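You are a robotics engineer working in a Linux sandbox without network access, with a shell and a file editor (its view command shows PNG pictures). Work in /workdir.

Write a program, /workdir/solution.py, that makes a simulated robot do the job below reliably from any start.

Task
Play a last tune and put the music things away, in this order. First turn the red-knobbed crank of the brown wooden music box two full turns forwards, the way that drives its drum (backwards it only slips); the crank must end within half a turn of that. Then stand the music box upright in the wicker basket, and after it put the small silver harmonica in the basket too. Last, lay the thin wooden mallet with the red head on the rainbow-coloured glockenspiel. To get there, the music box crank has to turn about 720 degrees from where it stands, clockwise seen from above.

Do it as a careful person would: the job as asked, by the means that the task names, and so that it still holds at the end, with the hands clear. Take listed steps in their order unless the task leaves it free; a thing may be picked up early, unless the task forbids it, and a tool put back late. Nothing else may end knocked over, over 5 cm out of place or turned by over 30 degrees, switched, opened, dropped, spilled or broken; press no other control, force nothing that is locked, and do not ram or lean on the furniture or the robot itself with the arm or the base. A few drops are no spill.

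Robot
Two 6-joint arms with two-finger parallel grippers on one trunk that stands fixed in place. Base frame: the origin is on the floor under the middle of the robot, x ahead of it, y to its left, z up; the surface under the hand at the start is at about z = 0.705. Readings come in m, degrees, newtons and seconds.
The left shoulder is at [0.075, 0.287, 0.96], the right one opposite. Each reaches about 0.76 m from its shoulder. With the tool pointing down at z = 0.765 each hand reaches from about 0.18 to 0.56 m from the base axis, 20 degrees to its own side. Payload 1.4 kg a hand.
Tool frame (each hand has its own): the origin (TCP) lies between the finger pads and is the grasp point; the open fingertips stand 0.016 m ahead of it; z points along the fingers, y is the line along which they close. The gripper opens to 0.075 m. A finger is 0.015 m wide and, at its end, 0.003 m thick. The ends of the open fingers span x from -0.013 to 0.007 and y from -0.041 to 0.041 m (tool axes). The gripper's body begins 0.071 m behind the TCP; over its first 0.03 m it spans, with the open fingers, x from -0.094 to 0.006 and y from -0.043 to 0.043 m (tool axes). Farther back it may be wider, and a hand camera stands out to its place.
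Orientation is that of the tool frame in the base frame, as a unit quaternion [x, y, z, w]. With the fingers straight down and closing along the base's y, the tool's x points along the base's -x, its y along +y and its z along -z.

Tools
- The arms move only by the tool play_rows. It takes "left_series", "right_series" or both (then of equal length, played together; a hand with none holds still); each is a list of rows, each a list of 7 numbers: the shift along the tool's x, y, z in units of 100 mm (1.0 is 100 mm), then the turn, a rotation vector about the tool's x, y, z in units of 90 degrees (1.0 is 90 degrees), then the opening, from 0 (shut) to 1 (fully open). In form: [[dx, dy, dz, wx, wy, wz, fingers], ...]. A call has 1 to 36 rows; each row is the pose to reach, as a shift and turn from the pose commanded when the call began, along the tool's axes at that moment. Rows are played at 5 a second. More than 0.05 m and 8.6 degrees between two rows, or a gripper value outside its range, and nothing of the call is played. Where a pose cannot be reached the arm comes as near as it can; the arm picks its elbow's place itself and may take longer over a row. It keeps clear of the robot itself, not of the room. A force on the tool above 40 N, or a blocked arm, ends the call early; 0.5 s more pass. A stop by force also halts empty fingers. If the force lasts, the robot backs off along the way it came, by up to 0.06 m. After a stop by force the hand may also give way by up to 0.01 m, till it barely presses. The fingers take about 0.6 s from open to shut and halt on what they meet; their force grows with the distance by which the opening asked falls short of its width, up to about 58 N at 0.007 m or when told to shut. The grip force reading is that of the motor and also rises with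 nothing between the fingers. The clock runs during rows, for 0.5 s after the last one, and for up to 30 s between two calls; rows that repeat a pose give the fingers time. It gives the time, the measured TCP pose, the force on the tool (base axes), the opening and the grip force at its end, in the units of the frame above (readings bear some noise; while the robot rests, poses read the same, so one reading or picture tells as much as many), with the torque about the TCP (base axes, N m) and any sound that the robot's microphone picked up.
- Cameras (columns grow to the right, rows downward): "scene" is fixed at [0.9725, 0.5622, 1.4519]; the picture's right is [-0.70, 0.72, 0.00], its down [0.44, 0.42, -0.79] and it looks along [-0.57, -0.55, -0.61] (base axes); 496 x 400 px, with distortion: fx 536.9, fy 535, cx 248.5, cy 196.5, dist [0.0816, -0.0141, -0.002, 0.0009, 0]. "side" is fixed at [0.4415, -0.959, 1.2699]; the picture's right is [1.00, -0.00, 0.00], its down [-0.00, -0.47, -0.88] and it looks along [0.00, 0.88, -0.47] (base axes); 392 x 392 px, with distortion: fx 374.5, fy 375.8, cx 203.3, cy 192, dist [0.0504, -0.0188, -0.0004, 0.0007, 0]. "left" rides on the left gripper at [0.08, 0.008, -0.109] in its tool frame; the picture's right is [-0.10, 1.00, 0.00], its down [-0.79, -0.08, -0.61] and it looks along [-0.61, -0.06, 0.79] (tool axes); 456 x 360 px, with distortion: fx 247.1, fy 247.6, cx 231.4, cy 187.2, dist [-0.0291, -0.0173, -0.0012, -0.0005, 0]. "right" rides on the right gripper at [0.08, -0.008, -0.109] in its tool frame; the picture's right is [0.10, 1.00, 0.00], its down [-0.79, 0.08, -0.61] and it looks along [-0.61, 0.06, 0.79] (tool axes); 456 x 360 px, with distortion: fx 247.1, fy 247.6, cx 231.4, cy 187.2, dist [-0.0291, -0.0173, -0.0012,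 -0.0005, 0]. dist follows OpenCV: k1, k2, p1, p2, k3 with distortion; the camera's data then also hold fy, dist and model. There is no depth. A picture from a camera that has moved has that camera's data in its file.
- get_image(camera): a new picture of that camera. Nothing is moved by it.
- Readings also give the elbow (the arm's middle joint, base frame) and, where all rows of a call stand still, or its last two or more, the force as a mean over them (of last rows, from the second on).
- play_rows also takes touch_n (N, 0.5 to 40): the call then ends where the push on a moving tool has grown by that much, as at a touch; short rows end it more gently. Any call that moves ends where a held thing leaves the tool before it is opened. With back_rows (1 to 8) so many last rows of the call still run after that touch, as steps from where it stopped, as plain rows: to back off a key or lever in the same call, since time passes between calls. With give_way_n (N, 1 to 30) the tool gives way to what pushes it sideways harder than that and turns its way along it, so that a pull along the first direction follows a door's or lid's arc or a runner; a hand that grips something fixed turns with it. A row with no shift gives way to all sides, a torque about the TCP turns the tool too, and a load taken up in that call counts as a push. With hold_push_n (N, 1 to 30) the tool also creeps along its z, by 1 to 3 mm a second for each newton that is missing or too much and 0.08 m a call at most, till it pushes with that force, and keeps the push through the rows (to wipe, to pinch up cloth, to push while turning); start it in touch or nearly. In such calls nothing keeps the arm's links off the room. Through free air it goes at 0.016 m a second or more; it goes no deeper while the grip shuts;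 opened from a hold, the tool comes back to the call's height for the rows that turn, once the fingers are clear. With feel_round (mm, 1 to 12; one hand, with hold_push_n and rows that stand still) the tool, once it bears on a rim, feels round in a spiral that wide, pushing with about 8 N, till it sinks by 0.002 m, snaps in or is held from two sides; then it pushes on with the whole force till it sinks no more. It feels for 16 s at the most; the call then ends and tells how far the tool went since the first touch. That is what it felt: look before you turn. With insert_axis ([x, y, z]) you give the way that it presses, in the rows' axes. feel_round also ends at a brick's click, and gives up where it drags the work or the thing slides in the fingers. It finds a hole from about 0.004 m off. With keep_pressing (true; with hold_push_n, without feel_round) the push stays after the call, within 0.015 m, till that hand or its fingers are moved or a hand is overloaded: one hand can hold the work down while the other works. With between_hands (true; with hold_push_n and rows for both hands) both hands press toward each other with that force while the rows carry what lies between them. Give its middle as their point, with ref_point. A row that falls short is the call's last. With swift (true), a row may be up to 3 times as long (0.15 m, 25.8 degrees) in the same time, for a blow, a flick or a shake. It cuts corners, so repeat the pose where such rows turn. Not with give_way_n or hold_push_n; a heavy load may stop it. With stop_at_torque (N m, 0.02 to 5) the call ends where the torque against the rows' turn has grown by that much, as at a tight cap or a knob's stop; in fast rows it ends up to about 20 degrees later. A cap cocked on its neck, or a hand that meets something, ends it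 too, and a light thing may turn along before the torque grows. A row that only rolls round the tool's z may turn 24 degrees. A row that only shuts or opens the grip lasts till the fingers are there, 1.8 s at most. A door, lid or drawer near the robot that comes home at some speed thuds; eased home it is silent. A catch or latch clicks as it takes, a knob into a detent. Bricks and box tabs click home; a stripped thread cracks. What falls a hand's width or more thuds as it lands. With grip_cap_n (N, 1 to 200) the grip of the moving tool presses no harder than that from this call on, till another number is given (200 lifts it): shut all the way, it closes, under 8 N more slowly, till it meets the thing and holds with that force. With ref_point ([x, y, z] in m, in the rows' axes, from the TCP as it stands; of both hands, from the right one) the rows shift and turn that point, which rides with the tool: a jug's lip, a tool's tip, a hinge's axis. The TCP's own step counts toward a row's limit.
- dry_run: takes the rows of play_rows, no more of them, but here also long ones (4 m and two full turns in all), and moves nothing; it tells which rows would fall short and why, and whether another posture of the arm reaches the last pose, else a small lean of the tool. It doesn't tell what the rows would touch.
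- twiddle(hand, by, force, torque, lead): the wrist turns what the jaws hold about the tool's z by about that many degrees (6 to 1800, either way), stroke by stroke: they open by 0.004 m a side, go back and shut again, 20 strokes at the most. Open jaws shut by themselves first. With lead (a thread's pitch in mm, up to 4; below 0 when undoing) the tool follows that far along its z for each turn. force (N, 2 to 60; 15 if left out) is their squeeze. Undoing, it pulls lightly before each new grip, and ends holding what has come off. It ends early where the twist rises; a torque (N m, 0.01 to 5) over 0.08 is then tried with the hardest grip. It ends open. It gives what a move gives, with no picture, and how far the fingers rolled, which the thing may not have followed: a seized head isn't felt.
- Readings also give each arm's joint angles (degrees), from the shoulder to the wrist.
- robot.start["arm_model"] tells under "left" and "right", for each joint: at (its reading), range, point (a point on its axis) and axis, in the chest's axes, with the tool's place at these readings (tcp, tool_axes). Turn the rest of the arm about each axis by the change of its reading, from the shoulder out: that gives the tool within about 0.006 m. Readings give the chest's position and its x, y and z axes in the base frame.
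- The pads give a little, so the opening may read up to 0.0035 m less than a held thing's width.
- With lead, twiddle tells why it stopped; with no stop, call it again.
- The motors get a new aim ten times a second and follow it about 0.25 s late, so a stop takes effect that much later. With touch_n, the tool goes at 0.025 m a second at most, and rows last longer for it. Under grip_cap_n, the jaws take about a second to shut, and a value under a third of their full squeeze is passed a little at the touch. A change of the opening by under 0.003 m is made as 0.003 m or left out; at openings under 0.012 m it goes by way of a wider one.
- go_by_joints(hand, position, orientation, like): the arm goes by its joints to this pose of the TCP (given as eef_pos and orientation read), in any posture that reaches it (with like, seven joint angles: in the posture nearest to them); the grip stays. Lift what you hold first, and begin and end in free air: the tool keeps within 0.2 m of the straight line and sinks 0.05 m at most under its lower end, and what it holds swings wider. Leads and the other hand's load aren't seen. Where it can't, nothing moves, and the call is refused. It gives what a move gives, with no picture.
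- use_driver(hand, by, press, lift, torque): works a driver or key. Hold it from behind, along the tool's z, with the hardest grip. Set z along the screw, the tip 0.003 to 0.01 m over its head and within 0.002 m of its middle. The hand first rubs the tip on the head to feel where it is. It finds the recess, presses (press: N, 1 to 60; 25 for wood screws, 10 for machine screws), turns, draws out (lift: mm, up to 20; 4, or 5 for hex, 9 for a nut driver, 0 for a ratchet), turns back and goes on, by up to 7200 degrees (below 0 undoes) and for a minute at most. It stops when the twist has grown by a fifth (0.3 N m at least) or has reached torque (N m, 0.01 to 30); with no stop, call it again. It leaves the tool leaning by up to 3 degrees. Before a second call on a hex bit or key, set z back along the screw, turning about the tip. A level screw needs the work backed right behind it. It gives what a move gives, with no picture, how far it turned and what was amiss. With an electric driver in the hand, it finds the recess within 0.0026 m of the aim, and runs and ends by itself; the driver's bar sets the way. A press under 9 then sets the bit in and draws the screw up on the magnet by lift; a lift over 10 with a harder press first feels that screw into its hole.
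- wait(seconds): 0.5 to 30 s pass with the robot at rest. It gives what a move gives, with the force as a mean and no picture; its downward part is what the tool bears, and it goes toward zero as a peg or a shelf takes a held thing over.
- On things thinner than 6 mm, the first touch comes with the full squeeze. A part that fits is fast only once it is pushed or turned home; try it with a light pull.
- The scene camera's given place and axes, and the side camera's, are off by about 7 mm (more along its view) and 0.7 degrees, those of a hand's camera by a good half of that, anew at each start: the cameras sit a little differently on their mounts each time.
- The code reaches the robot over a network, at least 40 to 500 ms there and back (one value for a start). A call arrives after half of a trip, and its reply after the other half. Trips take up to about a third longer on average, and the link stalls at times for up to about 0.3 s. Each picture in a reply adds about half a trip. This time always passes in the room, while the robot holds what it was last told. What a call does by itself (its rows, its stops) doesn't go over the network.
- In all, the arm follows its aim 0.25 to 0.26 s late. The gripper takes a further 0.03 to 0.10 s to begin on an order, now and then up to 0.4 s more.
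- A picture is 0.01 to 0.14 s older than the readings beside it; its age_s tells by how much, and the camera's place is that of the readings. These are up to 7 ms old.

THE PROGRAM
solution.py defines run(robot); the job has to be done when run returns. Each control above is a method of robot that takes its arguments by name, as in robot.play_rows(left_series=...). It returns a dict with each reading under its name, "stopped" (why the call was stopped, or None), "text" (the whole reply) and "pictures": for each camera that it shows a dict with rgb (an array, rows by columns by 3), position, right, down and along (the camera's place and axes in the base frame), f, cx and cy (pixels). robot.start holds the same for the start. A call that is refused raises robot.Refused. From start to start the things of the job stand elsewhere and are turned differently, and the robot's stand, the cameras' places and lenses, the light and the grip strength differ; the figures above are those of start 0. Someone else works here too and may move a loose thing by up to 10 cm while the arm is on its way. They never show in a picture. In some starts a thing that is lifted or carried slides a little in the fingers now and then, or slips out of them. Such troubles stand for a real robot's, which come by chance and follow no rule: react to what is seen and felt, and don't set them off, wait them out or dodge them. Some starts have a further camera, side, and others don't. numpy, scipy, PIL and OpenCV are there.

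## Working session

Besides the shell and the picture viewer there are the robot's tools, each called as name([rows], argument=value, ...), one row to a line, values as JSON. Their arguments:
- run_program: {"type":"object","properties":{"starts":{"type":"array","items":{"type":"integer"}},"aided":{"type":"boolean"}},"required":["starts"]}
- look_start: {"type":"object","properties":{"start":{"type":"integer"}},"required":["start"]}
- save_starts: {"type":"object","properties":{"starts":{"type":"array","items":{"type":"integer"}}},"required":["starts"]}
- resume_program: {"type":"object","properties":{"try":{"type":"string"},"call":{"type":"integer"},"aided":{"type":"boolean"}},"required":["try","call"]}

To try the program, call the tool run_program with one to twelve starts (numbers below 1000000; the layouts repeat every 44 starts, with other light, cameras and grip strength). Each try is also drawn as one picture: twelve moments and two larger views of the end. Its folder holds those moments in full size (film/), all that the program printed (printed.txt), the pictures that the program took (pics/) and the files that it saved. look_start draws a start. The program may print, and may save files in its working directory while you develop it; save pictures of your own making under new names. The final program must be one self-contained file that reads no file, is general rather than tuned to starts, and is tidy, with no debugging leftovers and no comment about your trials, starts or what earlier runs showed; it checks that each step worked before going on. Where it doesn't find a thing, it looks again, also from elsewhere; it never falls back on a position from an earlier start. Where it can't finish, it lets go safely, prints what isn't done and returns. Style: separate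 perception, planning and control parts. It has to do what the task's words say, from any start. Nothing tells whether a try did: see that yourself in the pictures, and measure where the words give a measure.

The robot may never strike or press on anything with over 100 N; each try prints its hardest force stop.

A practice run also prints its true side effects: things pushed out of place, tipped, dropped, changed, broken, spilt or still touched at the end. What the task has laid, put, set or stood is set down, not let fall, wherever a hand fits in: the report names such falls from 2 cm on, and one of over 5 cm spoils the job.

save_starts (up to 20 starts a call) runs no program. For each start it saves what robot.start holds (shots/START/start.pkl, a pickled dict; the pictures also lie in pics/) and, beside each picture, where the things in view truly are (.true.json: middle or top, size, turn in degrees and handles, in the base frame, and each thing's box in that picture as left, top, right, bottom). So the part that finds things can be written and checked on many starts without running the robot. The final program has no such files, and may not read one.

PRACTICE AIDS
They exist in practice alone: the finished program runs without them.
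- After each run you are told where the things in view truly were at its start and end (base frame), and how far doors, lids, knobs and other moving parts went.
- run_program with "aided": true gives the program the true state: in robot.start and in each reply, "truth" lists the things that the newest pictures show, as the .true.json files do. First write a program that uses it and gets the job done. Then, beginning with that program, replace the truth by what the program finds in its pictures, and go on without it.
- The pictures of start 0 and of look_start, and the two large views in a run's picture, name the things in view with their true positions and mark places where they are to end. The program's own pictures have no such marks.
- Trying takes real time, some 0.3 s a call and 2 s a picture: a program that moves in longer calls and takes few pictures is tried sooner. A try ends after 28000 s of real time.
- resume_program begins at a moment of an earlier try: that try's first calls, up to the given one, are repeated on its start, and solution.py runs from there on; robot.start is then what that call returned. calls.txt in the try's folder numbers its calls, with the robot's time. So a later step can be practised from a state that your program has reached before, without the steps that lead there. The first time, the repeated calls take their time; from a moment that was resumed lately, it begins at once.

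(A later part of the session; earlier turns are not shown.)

```bash
cd /workdir; wc -l dev/src/*; ls runs 2>/dev/null | tail -5; ls
```

```text
   10 dev/src/00_head.py
   99 dev/src/10_geometry.py
  100 dev/src/15_shapes.py
   52 dev/src/17_bodies.py
   56 dev/src/20_kinematics.py
  269 dev/src/40_vision.py
   88 dev/src/45_belief.py
  224 dev/src/47_world.py
  158 dev/src/50_reach.py
  295 dev/src/55_plans.py
  105 dev/src/60_control.py
  342 dev/src/70_job.py
 1798 total
012_start10
012_start24
012_start27
012_start30
012_start40
__pycache__
dev
pics
runs
shots
solution.py
start0
v
```

```bash
cd /workdir; cat dev/src/00_head.py dev/src/10_geometry.py dev/src/15_shapes.py dev/src/17_bodies.py dev/src/20_kinematics.py
```

```text
"""Wind the music box, put it and the harmonica in the basket, and lay the mallet on the glockenspiel."""

import copy
import functools
from dataclasses import dataclass

import cv2
import numpy as np
from scipy import ndimage
from scipy.spatial.transform import Rotation
# ======================================================================================
# Geometry. Frames are 4 x 4 matrices; lengths are in metres and angles in radians.
# All helpers also take stacks of frames.
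# ======================================================================================

X, Y, Z = np.eye(3)
DEG = np.pi / 180


def unit(v):
    return v / np.maximum(np.linalg.norm(v, axis=-1, keepdims=True), 1e-12)


def wrap(angle):
    return (angle + np.pi) % (2 * np.pi) - np.pi


def vector(x, y, z):
    return np.stack(np.broadcast_arrays(x, y, z), -1).astype(float)


def shift(offset):
    frame = np.broadcast_to(np.eye(4), np.shape(offset)[:-1] + (4, 4)).copy()
    frame[..., :3, 3] = offset
    return frame


def turn(axis, angle):
    """The frame that turns by an angle about an axis through the origin."""
    rotvec = np.asarray(axis) * np.asarray(angle, float)[..., None]
    frame = shift(np.zeros_like(rotvec))
    if rotvec.size:
        frame[..., :3, :3] = Rotation.from_rotvec(rotvec.reshape(-1, 3)).as_matrix().reshape(frame[..., :3, :3].shape)
    return frame


def from_axes(axes, position):
    frame = shift(position)
    frame[:3, :3] = Rotation.from_matrix(np.transpose(axes)).as_matrix()
    return frame


def level(x, y, z, yaw):
    return shift(vector(x, y, z)) @ turn(Z, yaw)


def downward(yaw, tilt=0.0):
    """A tool with its fingers down, tilted about the line along which they close."""
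    return turn(Z, yaw) @ turn(Y, np.pi - np.asarray(tilt))


def inverse(frame):
    back = np.zeros_like(frame)
    back[..., :3, :3] = np.swapaxes(frame[..., :3, :3], -1, -2)
    back[..., 3, 3] = 1
    return back @ shift(-frame[..., :3, 3])


def carry(frame, points):
    """Points given in a frame, expressed in that frame's parent."""
    return np.asarray(points) @ np.swapaxes(frame[..., :3, :3], -1, -2) + frame[..., None, :3, 3]


def from_twist(twist):
    return shift(twist[..., :3]) @ turn(twist[..., 3:], 1.0)


def to_twist(frame):
    rotvec = Rotation.from_matrix(frame[..., :3, :3].reshape(-1, 3, 3)).as_rotvec()
    return np.concatenate([frame[..., :3, 3], rotvec.reshape(frame.shape[:-2] + (3,))], -1)


def apart(first, second):
    """The distance and the angle between two frames."""
    twist = to_twist(inverse(first) @ second)
    return np.linalg.norm(twist[..., :3], axis=-1), np.linalg.norm(twist[..., 3:], axis=-1)


def yaw_of(frame):
    return np.arctan2(frame[..., 1, 0], frame[..., 0, 0])


def tilt_of(frame):
    return np.arccos(np.clip(frame[..., 2, 2], -1, 1))


def grid(*ranges):
    """All combinations of the given values, as one flat array for each range."""
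    return [values.ravel() for values in np.meshgrid(*ranges, indexing="ij")]


def block(xs, ys, zs):
    return np.stack(grid(xs, ys, zs), -1)


def lathe(profile, sides=20):
    """Corners of a round solid about the z axis, from (height, radius) pairs."""
    around = np.linspace(0, 2 * np.pi, sides, endpoint=False)
    return np.vstack([vector(radius * np.cos(around), radius * np.sin(around), z) for z, radius in profile])
# ======================================================================================
# What the things and the hand look like. A thing's frame lies under its middle.
# ======================================================================================

TABLE = 0.705
BOX, BASKET, HARMONICA, MALLET, GLOCKENSPIEL = "music box", "basket", "harmonica", "mallet", "glockenspiel"
BOTH = np.array([-1.0, 1.0])

BASKET_FLOOR, BASKET_HEIGHT = 0.008, 0.13
BASKET_INSIDE, BASKET_OUTSIDE = np.array([0.151, 0.096]), np.array([0.18, 0.125])
BAR_TOP = 0.0225
CRANK_AXLE, CRANK_LENGTH, KNOB_RADIUS = np.array([0.029, 0.011, 0.111]), 0.032, 0.0077
FULL_OPENING = 0.075

# Each colour's middle and half range: hue (degrees), saturation, brightness and roughness,
# the last two against the table top.
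COLOURS = {
    "table": ((-74, 0.40, 0.00, 0.0), (8, 0.22, 0.30, 0.2)),
    "wicker": ((-63, 0.52, -0.15, 0.5), (7, 0.25, 0.30, 0.28)),
    "wood": ((-43, 0.55, -0.27, 0.0), (12, 0.30, 0.20, 1.0)),
    "steel": ((0, 0.00, -0.02, 0.0), (180, 0.18, 0.27, 1.0)),
    "brass": ((-73, 1.00, -0.10, 0.0), (9, 0.44, 0.30, 1.0)),
    "comb": ((-55, 0.28, -0.30, 0.0), (25, 0.30, 0.16, 1.0)),
    "hand": ((0, 0.00, -0.35, 0.0), (180, 0.18, 0.20, 1.0)),
    "stick": ((-55, 0.33, 0.03, 0.0), (10, 0.10, 0.15, 1.0)),
    "red": ((-13, 1.00, -0.22, 0.0), (14, 0.48, 0.25, 1.0)),
    "orange": ((-54, 1.00, -0.05, 0.0), (10, 0.45, 0.15, 1.0)),
    "yellow": ((-80, 1.00, 0.04, 0.0), (7, 0.45, 0.15, 1.0)),
    "green": ((-131, 0.80, 0.00, 0.0), (18, 0.55, 0.17, 1.0)),
    "blue": ((138, 0.60, -0.08, 0.0), (22, 0.42, 0.17, 1.0)),
    "purple": ((61, 0.60, -0.14, 0.0), (20, 0.42, 0.20, 1.0)),
}


@dataclass
class Shape:
    """Convex parts as (colour, corners), the upper ones last, and how finely they can be seen."""
    parts: list
    cell: float = 0.004
    contrast: float = 0.03
    blur: float = 1.0

    @property
    def corners(self):
        return np.vstack([corners for _, corners in self.parts])


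def knob_place(crank):
    return CRANK_AXLE + CRANK_LENGTH * vector(np.cos(crank), np.sin(crank), 0)


def box_shape():
    drum = lathe([(-0.036, 0.009), (0.02, 0.009)])[:, ::-1] + [0, 0.011, 0.064]
    return Shape([("wood", block(0.07 * BOTH, 0.045 * BOTH, (0, 0.048))),
                  ("steel", block((-0.0365, 0.0395), 0.028 * BOTH, (0.05, 0.054))),
                  ("brass", drum),
                  ("brass", block((0.02, 0.0375), (-0.003, 0.025), (0.054, 0.078)))], cell=0.005)


def basket_shape():
    def rounded(half_x, half_y, radius, z):
        centres = block((half_x - radius) * BOTH, (half_y - radius) * BOTH, [0])
        return (centres[:, None] + lathe([(z, radius)], 16)).reshape(-1, 3)

    corners = np.vstack([rounded(0.162, 0.107, 0.027, 0.003), rounded(*BASKET_OUTSIDE, 0.037, 0.121),
                         rounded(0.173, 0.118, 0.03, BASKET_HEIGHT)])
    return Shape([("wicker", corners)], cell=0.008, blur=2.0)


def harmonica_shape():
    return Shape([("comb", block(0.0485 * BOTH, 0.012 * BOTH, (0.002, 0.015))),
                  ("steel", block(0.0485 * BOTH, 0.0122 * BOTH, (0.017, 0.019)))], blur=1.4)


def mallet_shape():
    head = np.array([0.088, 0, 0.012])
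    stick = carry(turn(Y, -2.4 * DEG), lathe([(-0.188, 0.0033), (-0.011, 0.0035)], 12)[:, ::-1])
    over = np.linspace(0, np.pi, 11)
    ball = 0.0114 * lathe(zip(np.cos(over), np.sin(over)))
    return Shape([("stick", stick + head), ("red", ball + head)], contrast=0.01)


def glockenspiel_shape():
    colours = ("red", "orange", "yellow", "green", "blue", "purple")
    return Shape([(colour, block(0.035 * (i - 2.5) + 0.0138 * BOTH, (0.062 - 0.004 * i) * BOTH, (0.02, BAR_TOP)))
                  for i, colour in enumerate(colours)], cell=0.006)


def finger_shape(width):
    """Both fingers in the tool frame. Each cut is (z, back x, front x, set-back of the inner face, thickness)."""
    cuts = [(0.0165, -0.0065, 0.0056, 0, 0.003), (-0.008, -0.029, 0.005, 0.001, 0.0074),
            (-0.047, -0.065, 0.005, 0.0046, 0.0236), (-0.06, -0.075, 0.005, 0.0046, 0.0238)]
    corners = np.array([[(back, inner, z), (front, 0, z), (front, thick, z)] for z, back, front, inner, thick in cuts])
    corners[..., 1] += width / 2
    return Shape([("hand", piece.reshape(-1, 3) * [1, side, 1]) for side in BOTH
                  for piece in (corners[:2], corners[1:])])


SHAPES = {BOX: box_shape(), BASKET: basket_shape(), HARMONICA: harmonica_shape(), MALLET: mallet_shape(),
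          GLOCKENSPIEL: glockenspiel_shape()}
def slab(xs, ys, zs):
    """A cuboid as (frame, half sizes)."""
    low, high = np.array([xs, ys, zs]).T
    return shift((low + high) / 2), (high - low) / 2


def basket_walls():
    walls = []
    for quarter in range(4):
        depth, length = np.roll(BASKET_INSIDE, quarter)
        spin = turn(Z, quarter * np.pi / 2)
        walls.append((spin @ shift([depth + 0.0145, 0, 0.064]) @ turn(Y, 5 * DEG), np.array([0.008, length + 0.029, 0.066])))
        walls.append((spin @ level(depth + 0.008, length + 0.008, 0.065, np.pi / 4), np.array([0.008, 0.02, 0.065])))
    return walls


# The room that each thing takes up.
SLABS = {
    BOX: [slab(0.07 * BOTH, 0.045 * BOTH, (0, 0.05)), slab(0.04 * BOTH, 0.028 * BOTH, (0.05, 0.078)),
          slab((0.025, 0.069), (-0.004, 0.026), (0.078, 0.125))],
    BASKET: basket_walls(),
    HARMONICA: [slab(0.051 * BOTH, 0.014 * BOTH, (0, 0.021))],
    MALLET: [slab((-0.1, 0.076), 0.004 * BOTH, (0, 0.015)), slab((0.076, 0.1), 0.012 * BOTH, (0, 0.024))],
    GLOCKENSPIEL: [slab(0.11 * BOTH, 0.0625 * BOTH, (0, 0.026))],
}
TRUNK = [slab((-0.1, 0.18), 0.42 * BOTH, (0.8, 0.857))] + [slab((0, 0.11), y + 0.045 * BOTH, (0.857, 1.05))
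                                                           for y in (-0.3, 0, 0.3)]


def slab_points(slabs, spacing=np.inf):
    """The corners of cuboids, with further points along their level edges."""
    points = []
    for frame, half in slabs:
        xs, ys = (np.linspace(-h, h, 2 + int(2 * h / spacing)) for h in half[:2])
        zs = half[2] * BOTH
        points.append(carry(frame, np.unique(np.vstack([block(xs, ys[[0, -1]], zs), block(xs[[0, -1]], ys, zs)]), axis=0)))
    return np.vstack(points)


def finger_tips(width):
    return block((-0.0065, 0.0056), (width / 2 + 0.003) * BOTH, [0.0165])


def hand_balls(width):
    """Balls (x, y, z, radius) that mark the surface of the fingers, the palm, the wrist and the camera."""
    balls = []
    for up in np.linspace(0, 1, 6):
        xs = np.linspace(-0.007 - 0.08 * up, 0.006, 2 + int(3 * up))
        balls += [(*point, 0) for point in block(xs, (width / 2 + 0.003 + 0.021 * up ** 1.4) * BOTH, [0.0165 - 0.071 * up])]
    balls += [(*point, 0) for point in block(np.linspace(-0.094, 0.006, 5), 0.043 * BOTH, (-0.071, -0.101))]
    balls += [(-0.044, 0, z, 0.045) for z in (-0.125, -0.166, -0.205, -0.24)]
    return np.array(balls + [(0.03, 0, -0.115, 0.014), (0.08, 0, -0.109, 0.022)])
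class Arm:
    """Kinematics of one arm: a turning shoulder, three joints in one plane, a swing and a roll."""

    def __init__(self, model, chest):
        used = [i for i, (low, high) in enumerate(model["range"]) if high > low]
        self.at = np.radians(model["at"])[used]
        self.low, self.high = np.radians(model["range"])[used].T
        self.points = p = np.array(model["point"])[used] + chest
        self.axes = a = unit(np.array(model["axis"])[used])
        self.tool = from_axes(model["tool_axes"], np.array(model["tcp"]) + chest)
        wrist = p[5] + a[5] * np.dot(p[4] - p[5], a[5])
        self.wrist = carry(inverse(self.tool), [wrist])[0]
        self.offset = np.linalg.norm((p[1] - p[0])[:2])
        self.upper, self.fore, self.neck = np.linalg.norm([p[2] - p[1], p[3] - p[2], wrist - p[3]], axis=1)
        side = np.sign(a[0, 2])
        self.signs = np.array([side, 1, 1, 1, side, side])
        self.zero = self.at - self.signs * self._angles(self.tool)

    def links(self, joints):
        """How each link has moved away from the model's posture."""
        moved = [np.eye(4)]
        for i, (point, axis) in enumerate(zip(self.points, self.axes)):
            moved.append(moved[-1] @ shift(point) @ turn(axis, joints[..., i] - self.at[i]) @ shift(-point))
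        return moved[1:]

    def pose(self, joints):
        return self.links(joints)[-1] @ self.tool

    def skeleton(self, joints):
        """The places of the shoulder, the elbow, the forearm's end and the wrist."""
        links = self.links(joints)
        places = [carry(links[i], [self.points[i]])[0] for i in (1, 2, 3)]
        return np.array(places + [carry(links[-1] @ self.tool, [self.wrist])[0]])

    def solve(self, tool):
        """Joint angles for a tool frame. Out of reach, the elbow is straight."""
        middle = (self.low + self.high) / 2
        return middle + wrap(self.zero + self.signs * self._angles(tool) - middle)

    def _angles(self, tool):
        wrist = tool[..., :3, :] @ np.r_[self.wrist, 1]
        away = wrist - self.points[0]
        bearing = np.arctan2(away[..., 1], away[..., 0])
        cos, sin = np.cos(bearing)[..., None], np.sin(bearing)[..., None]
        outward = cos * tool[..., 0, :3] + sin * tool[..., 1, :3]
        across = cos * tool[..., 1, :3] - sin * tool[..., 0, :3]
        pitch = np.pi - np.arctan2(outward[..., 2], -tool[..., 2, 2])
        swing = np.arcsin(np.clip(across[..., 2], -1, 1))
        roll = np.arctan2(across[..., 0], across[..., 1])
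        out = np.hypot(away[..., 0], away[..., 1]) - self.offset - self.neck * np.sin(pitch)
        up = wrist[..., 2] - self.points[1, 2] - self.neck * np.cos(pitch)
        span = np.hypot(out, up)
        cosine = (span ** 2 - self.upper ** 2 - self.fore ** 2) / (2 * self.upper * self.fore)
        bend = np.arccos(np.clip(cosine, -1, 1))
        lift = np.arctan2(out, up) - np.arctan2(self.fore * np.sin(bend), self.upper + self.fore * np.cos(bend))
        return np.stack([bearing, lift, bend, pitch - lift - bend, -swing, roll], -1)
```

```bash
cd /workdir; cat dev/src/50_reach.py dev/src/55_plans.py
```

```text
# ======================================================================================
# Planning: how the hand gets somewhere
# ======================================================================================

CRUISE = TABLE + BASKET_HEIGHT + 0.035
LEAST_BEND, MOST_LEAN = 33 * DEG, 60 * DEG


def heights(frames, points):
    return frames[..., 2, :3] @ points.T + frames[..., 2, 3:]


@dataclass
class Body:
    """A hand with its load, in the tool frame: balls on its surface, and the points on which it would stand."""
    balls: np.ndarray
    feet: np.ndarray
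    load: np.ndarray = None

    @staticmethod
    def empty(opening):
        return Body(hand_balls(opening), finger_tips(opening))

    @staticmethod
    def holding(name, load, opening):
        points = carry(load, slab_points(SLABS[name][:1 if name == BOX else None], 0.04))
        return Body(np.vstack([hand_balls(opening), np.c_[points, np.zeros(len(points))]]),
                    np.vstack([finger_tips(opening), carry(load, slab_points(SLABS[name]))]), load)

    def lowest(self, tools):
        return (heights(tools, self.balls[:, :3]) - self.balls[:, 3]).min(-1)


def clearance(tools, balls, obstacles, far=0.04):
    """The smallest gap between the balls and the cuboids for each tool frame, counted up to a limit."""
    flat = tools.reshape(-1, 4, 4)
    points, radii = np.c_[balls[:, :3], np.ones(len(balls))].T.astype(np.float32), balls[:, 3].astype(np.float32)
    places = (flat[:, :3].reshape(-1, 4).astype(np.float32) @ points).reshape(len(flat), 3, len(balls))
    low, high = (places - radii).min(2) - far, (places + radii).max(2) + far
    gaps = np.full(len(flat), far)
    for frame, half in obstacles:
        extent = np.abs(frame[:3, :3]) @ half
        near = ((low < frame[:3, 3] + extent) & (high > frame[:3, 3] - extent)).all(1)
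        if near.any():
            local = (inverse(frame) @ flat[near]).astype(np.float32)
            square = sum(np.maximum(np.abs(local[:, k] @ points) - np.float32(half[k]), 0) ** 2 for k in range(3))
            gaps[near] = np.minimum(gaps[near], (np.sqrt(square) - radii).min(1))
    return gaps.reshape(tools.shape[:-2])


def gap_cost(gap):
    cost = np.clip((0.032 - gap) / 0.014, 0, None) ** 2 + np.clip((0.01 - gap) / 0.0015, 0, None)
    return np.where(gap > 0.002, cost, np.inf)


def pivoted(frames, point, axis, angle):
    return shift(point) @ turn(axis, angle) @ shift(-point) @ frames


class Reach:
    """Postures and paths of one arm, in true joint angles."""

    def __init__(self, world, side):
        self.world, self.side, self.arm = world, side, world.arms[side]

    def limits(self):
        error = self.world.belief.error(self.side)
        return self.arm.low + error, self.arm.high + error

    def overstretched(self, joints):
        """Whether the elbow is too straight, or the forearm's end bent down too far."""
        low, high = self.limits()
        return (joints[..., 2] < low[2] + LEAST_BEND) | (joints[..., 3] > high[3] - 5 * DEG)

    def margin(self, joints):
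        """How far the joints are from the limits that leaning does not relieve; negative if out of reach."""
        low, high = self.limits()
        high[3] = np.inf
        return np.where(self.overstretched(joints), -1, np.minimum(joints - low, high - joints).min(-1))

    def stance(self, tools, feet, most=MOST_LEAN):
        """Lean tool frames outward just as far as the arm needs to reach them, with the feet staying in
        their place and at their height. Returns the frames and the leans, infinite where more is needed."""
        flat = tools.reshape(-1, 4, 4).copy()
        leans = np.where(self.overstretched(self.arm.solve(flat)), np.inf, 0)

        def leaning(frames, angle):
            middle = carry(frames, [feet.mean(0)])[:, 0]
            leaned = pivoted(frames, middle, np.cross(unit((middle - self.arm.points[0]) * [1, 1, 0]), Z), angle)
            leaned[:, 2, 3] += heights(frames, feet).min(1) - heights(leaned, feet).min(1)
            return leaned

        short = np.flatnonzero(leans)
        short = short[~self.overstretched(self.arm.solve(leaning(flat[short], most)))]
        if len(short):
            leans[short] = most
            for step in most / 2 ** np.arange(1, np.log2(most / DEG) + 1):
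                leans[short] -= step * ~self.overstretched(self.arm.solve(leaning(flat[short], leans[short] - step)))
            flat[short] = leaning(flat[short], leans[short])
        return flat.reshape(tools.shape), leans.reshape(tools.shape[:-2])

    def column(self, tools, body, shares, most=MOST_LEAN):
        """Frames straight above the given ones, at these shares of the way up to cruising height."""
        rise = np.maximum(CRUISE - body.lowest(tools), 0)[..., None] * shares
        return self.stance(shift(rise[..., None] * Z) @ tools[..., None, :, :], body.feet, most)

    def rate(self, tools, body, obstacles, lean_limits, keep=None):
        """What it costs to come down to each tool frame from above, or infinity, given the easy and the greatest
        lean at the bottom. The way down is only checked for so many of the best."""
        costs = np.zeros(len(tools))
        for shares, (easy, most), count in (([0.0], lean_limits, None), ([0.25, 0.5, 0.75, 1.0], (35 * DEG, MOST_LEAN), keep)):
            order = np.argsort(costs)[:count]
            order, total = order[np.isfinite(costs[order])], np.full(len(tools), np.inf)
            frames, leans = self.column(tools[order], body, np.array(shares), most)
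            margin, lean = self.margin(self.arm.solve(frames)).min(1), leans.max(1) / easy
            fine = margin > 3 * DEG
            total[order[fine]] = np.maximum(costs[order[fine]], lean[fine] ** 2
                                            + np.clip(1 - margin[fine] / (12 * DEG), 0, 1) ** 2
                                            + gap_cost(clearance(frames[fine], body.balls, obstacles).min(1)))
            costs = total
        return costs

    def along(self, tools, body):
        """Joint angles for a row of tool frames."""
        return self.arm.solve(self.stance(tools, body.feet)[0])

    def above(self, tool, body):
        return self.arm.solve(self.column(tool, body, np.ones(1))[0][0])

    def transit(self, goal, body):
        """A path to the given joint angles that stays at cruising height and keeps the load upright."""
        share = np.linspace(0, 1, 25)[1:-1]
        tools = self.arm.pose(self.world.joints(self.side) * (1 - share[:, None]) + goal * share[:, None])
        if body.load is not None:
            up = (tools @ body.load)[:, :3, 2]
            tools = pivoted(tools, tools[:, :3, 3], unit(np.cross(up, Z)), np.arccos(up[:, 2].clip(-1, 1)))
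        tools[:, 2, 3] += np.maximum(CRUISE - body.lowest(tools), 0)
        arches = shift(np.multiply.outer(np.outer([0, 0.03, 0.06, 0.1], np.sqrt(np.sin(np.pi * share))), Z)) @ tools
        arches = self.stance(arches, body.feet)[0]
        best = np.argmax(clearance(arches, body.balls, TRUNK, 0.03).sum(1).round(3))
        return np.vstack([self.arm.solve(arches[best]), goal])

    def parked(self):
        side = np.sign(self.arm.points[0, 1])
        return self.arm.solve(shift([0.2, 0.56 * side, 1.0]) @ downward(60 * DEG * side))

    def vantage(self, point, distance):
        """Joint angles from which the hand's camera has a point well in view, at about this distance."""
        away = point - self.arm.points[0]
        bearing = np.arctan2(away[1], away[0])
        radius, height, tilt = grid(np.arange(0.22, 0.56, 0.02), np.arange(0.9, 1.15, 0.03), np.arange(-20, 61, 5) * DEG)
        tools = level(*self.arm.points[0, :2], 0, bearing) @ shift(vector(radius, 0, height)) @ downward(0, tilt)
        joints, body = self.arm.solve(tools), Body.empty(FULL_OPENING)
        ray = carry(inverse(tools), [point])[:, 0] - [0.08, 0, -0.109]
        cost = ((np.arctan2(-ray[:, 0], ray[:, 2]) / DEG - 20) / 8) ** 2 + (tilt / (40 * DEG)) ** 2
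        cost += ((np.linalg.norm(ray, axis=1) - distance) / 0.05) ** 2
        fine = (self.margin(joints) > 5 * DEG) & (body.lowest(tools) > CRUISE) & (clearance(tools, body.balls, TRUNK) > 0.03)
        return joints[np.argmin(np.where(fine, cost, np.inf))]
# ======================================================================================
# Planning: where to take hold of things, where to set them down, and how to turn the crank
# ======================================================================================

@dataclass(frozen=True, eq=False)
class Grip:
    """The tool's frame in a thing's frame, the width that it holds and the opening with which it comes."""
    frame: np.ndarray
    width: float
    opening: float
    cost: float = 0.0


def box_grips():
    """The wooden case is wider than the jaws, so the box is held by its gear housing or by its comb's bar."""
    grips = [Grip(shift([0.026, 0.011, 0.074]) @ downward(0, tilt * DEG), 0.0295, 0.052, cost)
             for tilt, cost in ((10, 0), (25, 0.1), (38, 0.3), (48, 0.7))]
    grips.append(Grip(shift([0.028, 0.011, 0.076]) @ downward(np.pi, 8 * DEG), 0.0295, 0.052, 0.4))
    return grips + [Grip(shift([-0.0075, y, 0.071]) @ downward(-np.pi / 2, tilt * DEG), 0.0457, 0.064, cost)
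                    for y, tilt, cost in ((-0.016, 0, 2.0), (-0.018, 20, 2.1), (-0.02, 38, 2.5))]


def rod_grips(middle, offsets, width, opening, gap):
    """Grips across a long thing, with the fingertips this far above the table."""
    grips = []
    for offset, tilt, yaw in zip(*grid(offsets, np.radians([0, 15, 30, -12, -24]), [0, np.pi])):
        frame = downward(yaw, tilt)
        place = shift([middle + offset, 0, gap - carry(frame, finger_tips(0))[:, 2].min()])
        grips.append(Grip(place @ frame, width, opening, (offset / 0.04) ** 2 + (tilt / (45 * DEG)) ** 2))
    return sorted(grips, key=lambda grip: grip.cost)


def rim_grips():
    frames = []
    for quarter, along, flip in zip(*grid(range(4), np.linspace(-1, 1, 9), BOTH)):
        depth, length = np.roll(BASKET_INSIDE, quarter)
        frames.append(turn(Z, quarter * np.pi / 2) @ shift([depth + 0.018, along * (length - 0.025), 0.118])
                      @ downward(flip * np.pi / 2))
    return [Grip(frame, 0.018, 0.056) for frame in frames]


GRIPS = {BOX: box_grips(), BASKET: rim_grips(),
         HARMONICA: rod_grips(0, [0, -0.02, 0.02, -0.036, 0.036], 0.026, 0.054, 0.003),
         MALLET: rod_grips(0.035, [0, -0.025, 0.015], 0.007, 0.04, 0.0)}
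# Light things line up with the jaws, so the hand may come at them a little askew, at a cost.
SKEWS = [(np.eye(4), 0.0)] + [(turn(axis, sign * angle * DEG), 1.0) for axis, angle in ((X, 15), (Z, 20)) for sign in BOTH]
# By how much the hand may lean away from a grip to reach it: with ease, and at the most.
PICK_LEAN = {BOX: np.radians([9, 24]), HARMONICA: np.radians([9, 22]), MALLET: np.radians([15, 34]), BASKET: np.radians([14, 32])}
PLACE_LEAN = {BOX: np.radians([8, 18]), HARMONICA: np.radians([16, 34]), MALLET: np.radians([24, 50])}
HOSTS = {BOX: BASKET, HARMONICA: BASKET, MALLET: GLOCKENSPIEL}
LET_GO = 0.016
BASKET_LEEWAY = 0.035


@dataclass
class Way:
    """A hand and a grip, the frame in which it comes (in the thing's frame), and where the thing goes."""
    cost: float
    side: str
    grip: Grip
    approach: np.ndarray = None
    goal: np.ndarray = None


def cheapest(ways):
    return min((way for way in ways if way and np.isfinite(way.cost)), key=lambda way: way.cost, default=None)


def obstacles_of(things, *ignored):
    return TRUNK + [(frame @ piece, half) for name, frame in things.items() if name not in ignored
                    for piece, half in SLABS[name]]


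def with_basket_moved(things, offset):
    return {name: shift(offset) @ frame if within(things[BASKET], BASKET_INSIDE, [frame[:3, 3]])[0] else frame
            for name, frame in things.items()}


def goals(name, host):
    """Frames in which a thing is in the basket or on the glockenspiel, and what speaks against each."""
    if name == MALLET:
        y, yaw, flip = grid([0, -0.008, 0.008, -0.016, 0.016], np.radians([0, -12, 12]), [0, np.pi])
        return host @ level(-0.018 * np.cos(flip), y, BAR_TOP, yaw + flip), (y / 0.012) ** 2 + (yaw / (20 * DEG)) ** 2
    x, y, yaw = grid(np.arange(-0.12, 0.121, 0.015), np.arange(-0.064, 0.065, 0.016), np.arange(0, 360, 15) * DEG)
    frames = np.random.default_rng(0).permutation(level(x, y, BASKET_FLOOR, yaw))
    frames = frames[within(np.eye(4), BASKET_INSIDE - 0.008, carry(frames, slab_points(SLABS[name][:1]))).all(1)]
    return host @ frames, np.zeros(len(frames))


class Mover:
    """Plans how things are moved, by rating many grips and places. `things` maps names to frames."""
    STAGING_COST, NO_ROOM_COST = 2.5, 12.0

    def __init__(self, world, reach):
        self.world, self.reach = world, reach

    def grips(self, name):
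        """The grips of a thing; of the box, those in whose way the knob does not stand."""
        def unblocked(grip):
            x, y, _ = carry(inverse(grip.frame), [knob_place(self.world.crank)])[0]
            return x > 0.02 or abs(y) + KNOB_RADIUS < grip.opening / 2 or abs(y) > grip.opening / 2 + 0.024

        return [grip for grip in GRIPS[name] if name != BOX or unblocked(grip)]

    def pick_costs(self, name, side, opening, tools, things):
        return self.reach[side].rate(tools, Body.empty(opening), obstacles_of(things, name), PICK_LEAN[name])

    def place_costs(self, name, side, grip, frames, things, keep=None):
        body = Body.holding(name, inverse(grip.frame), grip.width + LET_GO)
        obstacles = obstacles_of(things, name, *[GLOCKENSPIEL] * (name == MALLET))
        return self.reach[side].rate(frames @ grip.frame, body, obstacles, PLACE_LEAN[name], keep)

    def picks(self, name, things):
        """All ways to take hold of a thing where it is, the best first."""
        options = []
        for grip in self.grips(name):
            for skew, cost in SKEWS if name in (HARMONICA, MALLET) else SKEWS[:1]:
                approach, tips = shift(grip.frame[:3, 3]) @ skew @ shift(-grip.frame[:3, 3]) @ grip.frame, finger_tips(grip.opening)
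                approach[2, 3] += carry(grip.frame, tips)[:, 2].min() - carry(approach, tips)[:, 2].min()
                options.append((grip, approach, grip.cost + cost))
        ways = []
        for side in self.reach:
            for opening in sorted({grip.opening for grip, _, _ in options}):
                alike = [option for option in options if option[0].opening == opening]
                costs = self.pick_costs(name, side, opening, things[name] @ [option[1] for option in alike], things)
                ways += [Way(cost + extra, side, grip, approach)
                         for cost, (grip, approach, extra) in zip(costs, alike) if np.isfinite(cost)]
        return sorted(ways, key=lambda way: way.cost)

    def room_for_harmonica(self, things):
        """A function that tells what it will cost to add the harmonica, with the box in a given frame."""
        things = {name: frame for name, frame in things.items() if name != BOX}
        frames, options = goals(HARMONICA, things[BASKET])[0], []
        for side, reach in self.reach.items():
            for grip in [grip for grip in GRIPS[HARMONICA] if grip.frame[0, 3] == 0 and grip.frame[0, 2] >= 0 < grip.frame[1, 1]]:
                costs = grip.cost + self.place_costs(HARMONICA, side, grip, frames, things, 200)
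                body, fine = Body.holding(HARMONICA, inverse(grip.frame), grip.width + LET_GO), np.flatnonzero(costs < 6)[:50]
                if len(fine):
                    options.append((costs[fine], reach.column(frames[fine] @ grip.frame, body, np.array([0, 0.3]))[0], body))

        def cost_with(box):
            solids = [(box @ piece, half) for piece, half in SLABS[BOX]]
            return min([np.maximum(costs, gap_cost(clearance(tools, body.balls, solids).min(1))).min()
                        for costs, tools, body in options] + [self.NO_ROOM_COST])

        return cost_with, min([costs.min() for costs, _, _ in options] + [self.NO_ROOM_COST])

    def finisher(self, name, things):
        """A function that gives the best way for a hand and a grip to set a thing on its host, or None."""
        frames, against = goals(name, things[HOSTS[name]])
        room, least = self.room_for_harmonica(things) if name == BOX else (lambda frame: 0, 0)
        room_at = functools.cache(lambda i: room(frames[i]))

        @functools.cache
        def finish(side, grip, near=None):
            costs = against + self.place_costs(name, side, grip, frames, things, 250)
            if near:
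                distance, angle = apart(frames @ grip.frame, self.world.tool(side))
                costs += 2 * distance + 0.3 * angle
            best = Way(np.inf, side, grip)
            for i in np.argsort(costs)[:100]:
                if not costs[i] + least < best.cost - 0.1:
                    break
                best = cheapest([best, Way(costs[i] + room_at(i), side, grip, goal=frames[i])])
            return cheapest([best])

        return finish

    def finishes(self, name, finish):
        """The ways to set a thing on its host with its plainest grips, the best first."""
        ways = [finish(side, grip) for side in self.reach for grip in self.grips(name)[:14]]
        return sorted(filter(None, ways), key=lambda way: way.cost + way.grip.cost)

    def spots(self, name, things):
        """Frames in which a thing would stand free on the table."""
        random = np.random.default_rng(0)
        frames = level(*random.uniform((0.25, -0.45), (0.56, 0.45), (8000, 2)).T, TABLE, random.uniform(0, 2 * np.pi, 8000))
        outline = slab_points(SLABS[name][:1 if name == BOX else None], 0.04)
        places = carry(frames, outline)
        free = self.world.on_table(places) & (self.world.bare(places) | within(things[name], 0.12, places))
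        frames = frames[free.all(1) & ~within(things[BASKET], BASKET_OUTSIDE, frames[:, :3, 3])]
        return frames[clearance(frames, np.c_[outline, np.zeros(len(outline))], obstacles_of(things, name)) > 0.015][:400]

    def staging(self, name, things, picks, finishes, further=None):
        """The best way to move a thing to a spot on the table from which it can be taken to its host."""
        spots = self.spots(name, things)
        onward = np.min([way.cost + way.grip.cost + self.pick_costs(name, way.side, way.grip.opening, spots @ way.grip.frame, things)
                         for way in finishes[:6]] + [np.full(len(spots), 30.0 if further else np.inf)], 0)
        onward += self.STAGING_COST + (further(spots) if further else 0)
        ways = []
        for pick in picks[:6] if len(spots) else ():
            costs = pick.cost + onward + self.place_costs(name, pick.side, pick.grip, spots, things)
            ways.append(Way(costs.min(), pick.side, pick.grip, pick.approach, spots[costs.argmin()]))
        return cheapest(ways)

    def transfer(self, name, things):
        """The best next move of a thing: to its host, or to a spot from which it can be taken there."""
        picks, finish, best = self.picks(name, things), self.finisher(name, things), None
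        for pick in picks[:40]:
            if best and pick.cost > best.cost - 0.2:
                break
            way = finish(pick.side, pick.grip)
            best = cheapest([best, way and Way(pick.cost + way.cost, pick.side, pick.grip, pick.approach, way.goal)])
        if picks and not (best and best.cost < picks[0].cost + self.STAGING_COST):
            best = cheapest([best, self.staging(name, things, picks, self.finishes(name, finish))])
        return best

    def drag(self, things, offset, known_free=False):
        """The best way to slide the basket by its rim, pulling as nearly in line with its middle as can be."""
        basket, moved = things[BASKET], with_basket_moved(things, offset)
        outline = slab_points(SLABS[BASKET], 0.03)
        swept = carry(shift(np.outer([0.5, 1], offset)) @ basket, outline).reshape(-1, 3)
        swept = swept[~within(basket, BASKET_OUTSIDE + 0.012, swept)]
        others = obstacles_of({name: frame for name, frame in things.items() if moved[name] is frame})
        if not (known_free or self.world.bare(swept).all()) or clearance(np.eye(4), np.c_[swept, np.zeros(len(swept))], others) < 0.012:
            return None
        tools = basket @ [grip.frame for grip in GRIPS[BASKET]]
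        lever = np.cross(tools[:, :3, 3] - basket[:3, 3], unit(offset))[:, 2]
        ways = []
        for side in self.reach:
            costs = (lever / 0.05) ** 2 + np.maximum(self.pick_costs(BASKET, side, 0.056, tools, things),
                                                     self.pick_costs(BASKET, side, 0.056, shift(offset) @ tools, moved))
            grip = GRIPS[BASKET][costs.argmin()]
            ways.append(Way(costs.min(), side, grip, grip.frame, moved[BASKET]))
        return cheapest(ways)

    def basket_aid(self, names, things, so_far):
        """A slide of the basket that makes these things much easier to put in, or None. The basket may be
        too far off for the hands, or leave them no room next to a thing."""
        def pick_cost(state):
            return sum(min([way.cost for way in self.picks(name, state)[:1]] + [self.NO_ROOM_COST]) for name in names)

        def place_cost(state):
            ways = self.finishes(names[0], self.finisher(names[0], state))
            return ways[0].cost + ways[0].grip.cost if ways else 2 * self.NO_ROOM_COST

        picking, placing = pick_cost(things), place_cost(things)
        best, least = None, picking + placing
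        shoulder = min((reach.arm.points[0] - things[BASKET][:3, 3] for reach in self.reach.values()), key=np.linalg.norm)
        options = []
        for distance, angle in zip(*grid([BASKET_LEEWAY - 0.002, 0.065, 0.1], np.arange(0, 360, 30) * DEG)):
            offset = distance * turn(Z, angle)[:3, :3] @ unit(shoulder * [1, 1, 0])
            effort = 1.5 + 10 * distance + 1.5 * (np.linalg.norm(so_far + offset) > BASKET_LEEWAY)
            gain = placing * (np.cos(angle) > 0.4) + picking * (picking > 2)
            way = self.drag(things, offset) if effort < gain else None
            if way:
                options.append((effort + 0.5 * way.cost + pick_cost(with_basket_moved(things, offset)), offset, way))
        for cost, offset, way in sorted(options, key=lambda option: option[0])[:10]:
            if cost + 0.3 < least:
                cost += place_cost(with_basket_moved(things, offset))
                if cost < least:
                    best, least = way, cost
        return best


@dataclass
class Stroke:
    side: str
    cranks: np.ndarray
    flip: float


class Winder:
    """Plans strokes in which the knob rides between the half open fingers."""
    KNOB_IN_TOOL, OPENING, LAG = np.array([-0.01, 0, 0.003]), 0.0315, 17 * DEG

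    def __init__(self, reach):
        self.reach = reach
        self.body = Body(hand_balls(self.OPENING), self.KNOB_IN_TOOL[None])

    def tools(self, box, cranks, flip):
        return box @ shift(knob_place(cranks)) @ downward(cranks + flip) @ shift(-self.KNOB_IN_TOOL)

    def _costs(self, side, boxes, cranks, flip, things):
        tools = self.tools(boxes[:, None], cranks, flip).reshape(-1, 4, 4)
        return self.reach[side].rate(tools, self.body, obstacles_of(things, BOX), np.radians([20, 42])).reshape(len(boxes), len(cranks))

    def turn_costs(self, boxes, things):
        """How hard the worst stretch of a full turn is for a box in each of these frames."""
        cranks = np.arange(0, 360, 30) * DEG
        costs = np.array([self._costs(side, boxes, cranks, flip, things) for side in self.reach for flip in (0, np.pi)])
        return np.maximum(costs, np.roll(costs, 1, -1)).min(0).max(-1)

    def stroke(self, things, crank, goal, last_side):
        """The stroke that takes the knob farthest toward a crank angle, or None."""
        span = min(abs(goal - crank) + self.LAG, 220 * DEG)
        steps = np.linspace(0, span, int(span / (6 * DEG)) + 2)
        cranks, best, most = crank + np.sign(goal - crank) * steps, None, 0
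        for side in self.reach:
            for flip in (0, np.pi):
                costs = np.maximum.accumulate(self._costs(side, things[BOX][None], cranks, flip, things)[0])
                gains = (steps - self.LAG) / (1 + 0.2 * costs) * (1 if side == last_side else 0.5)
                if gains.max() > most:
                    best, most = Stroke(side, cranks[:gains.argmax() + 1], flip), gains.max()
        return best
```

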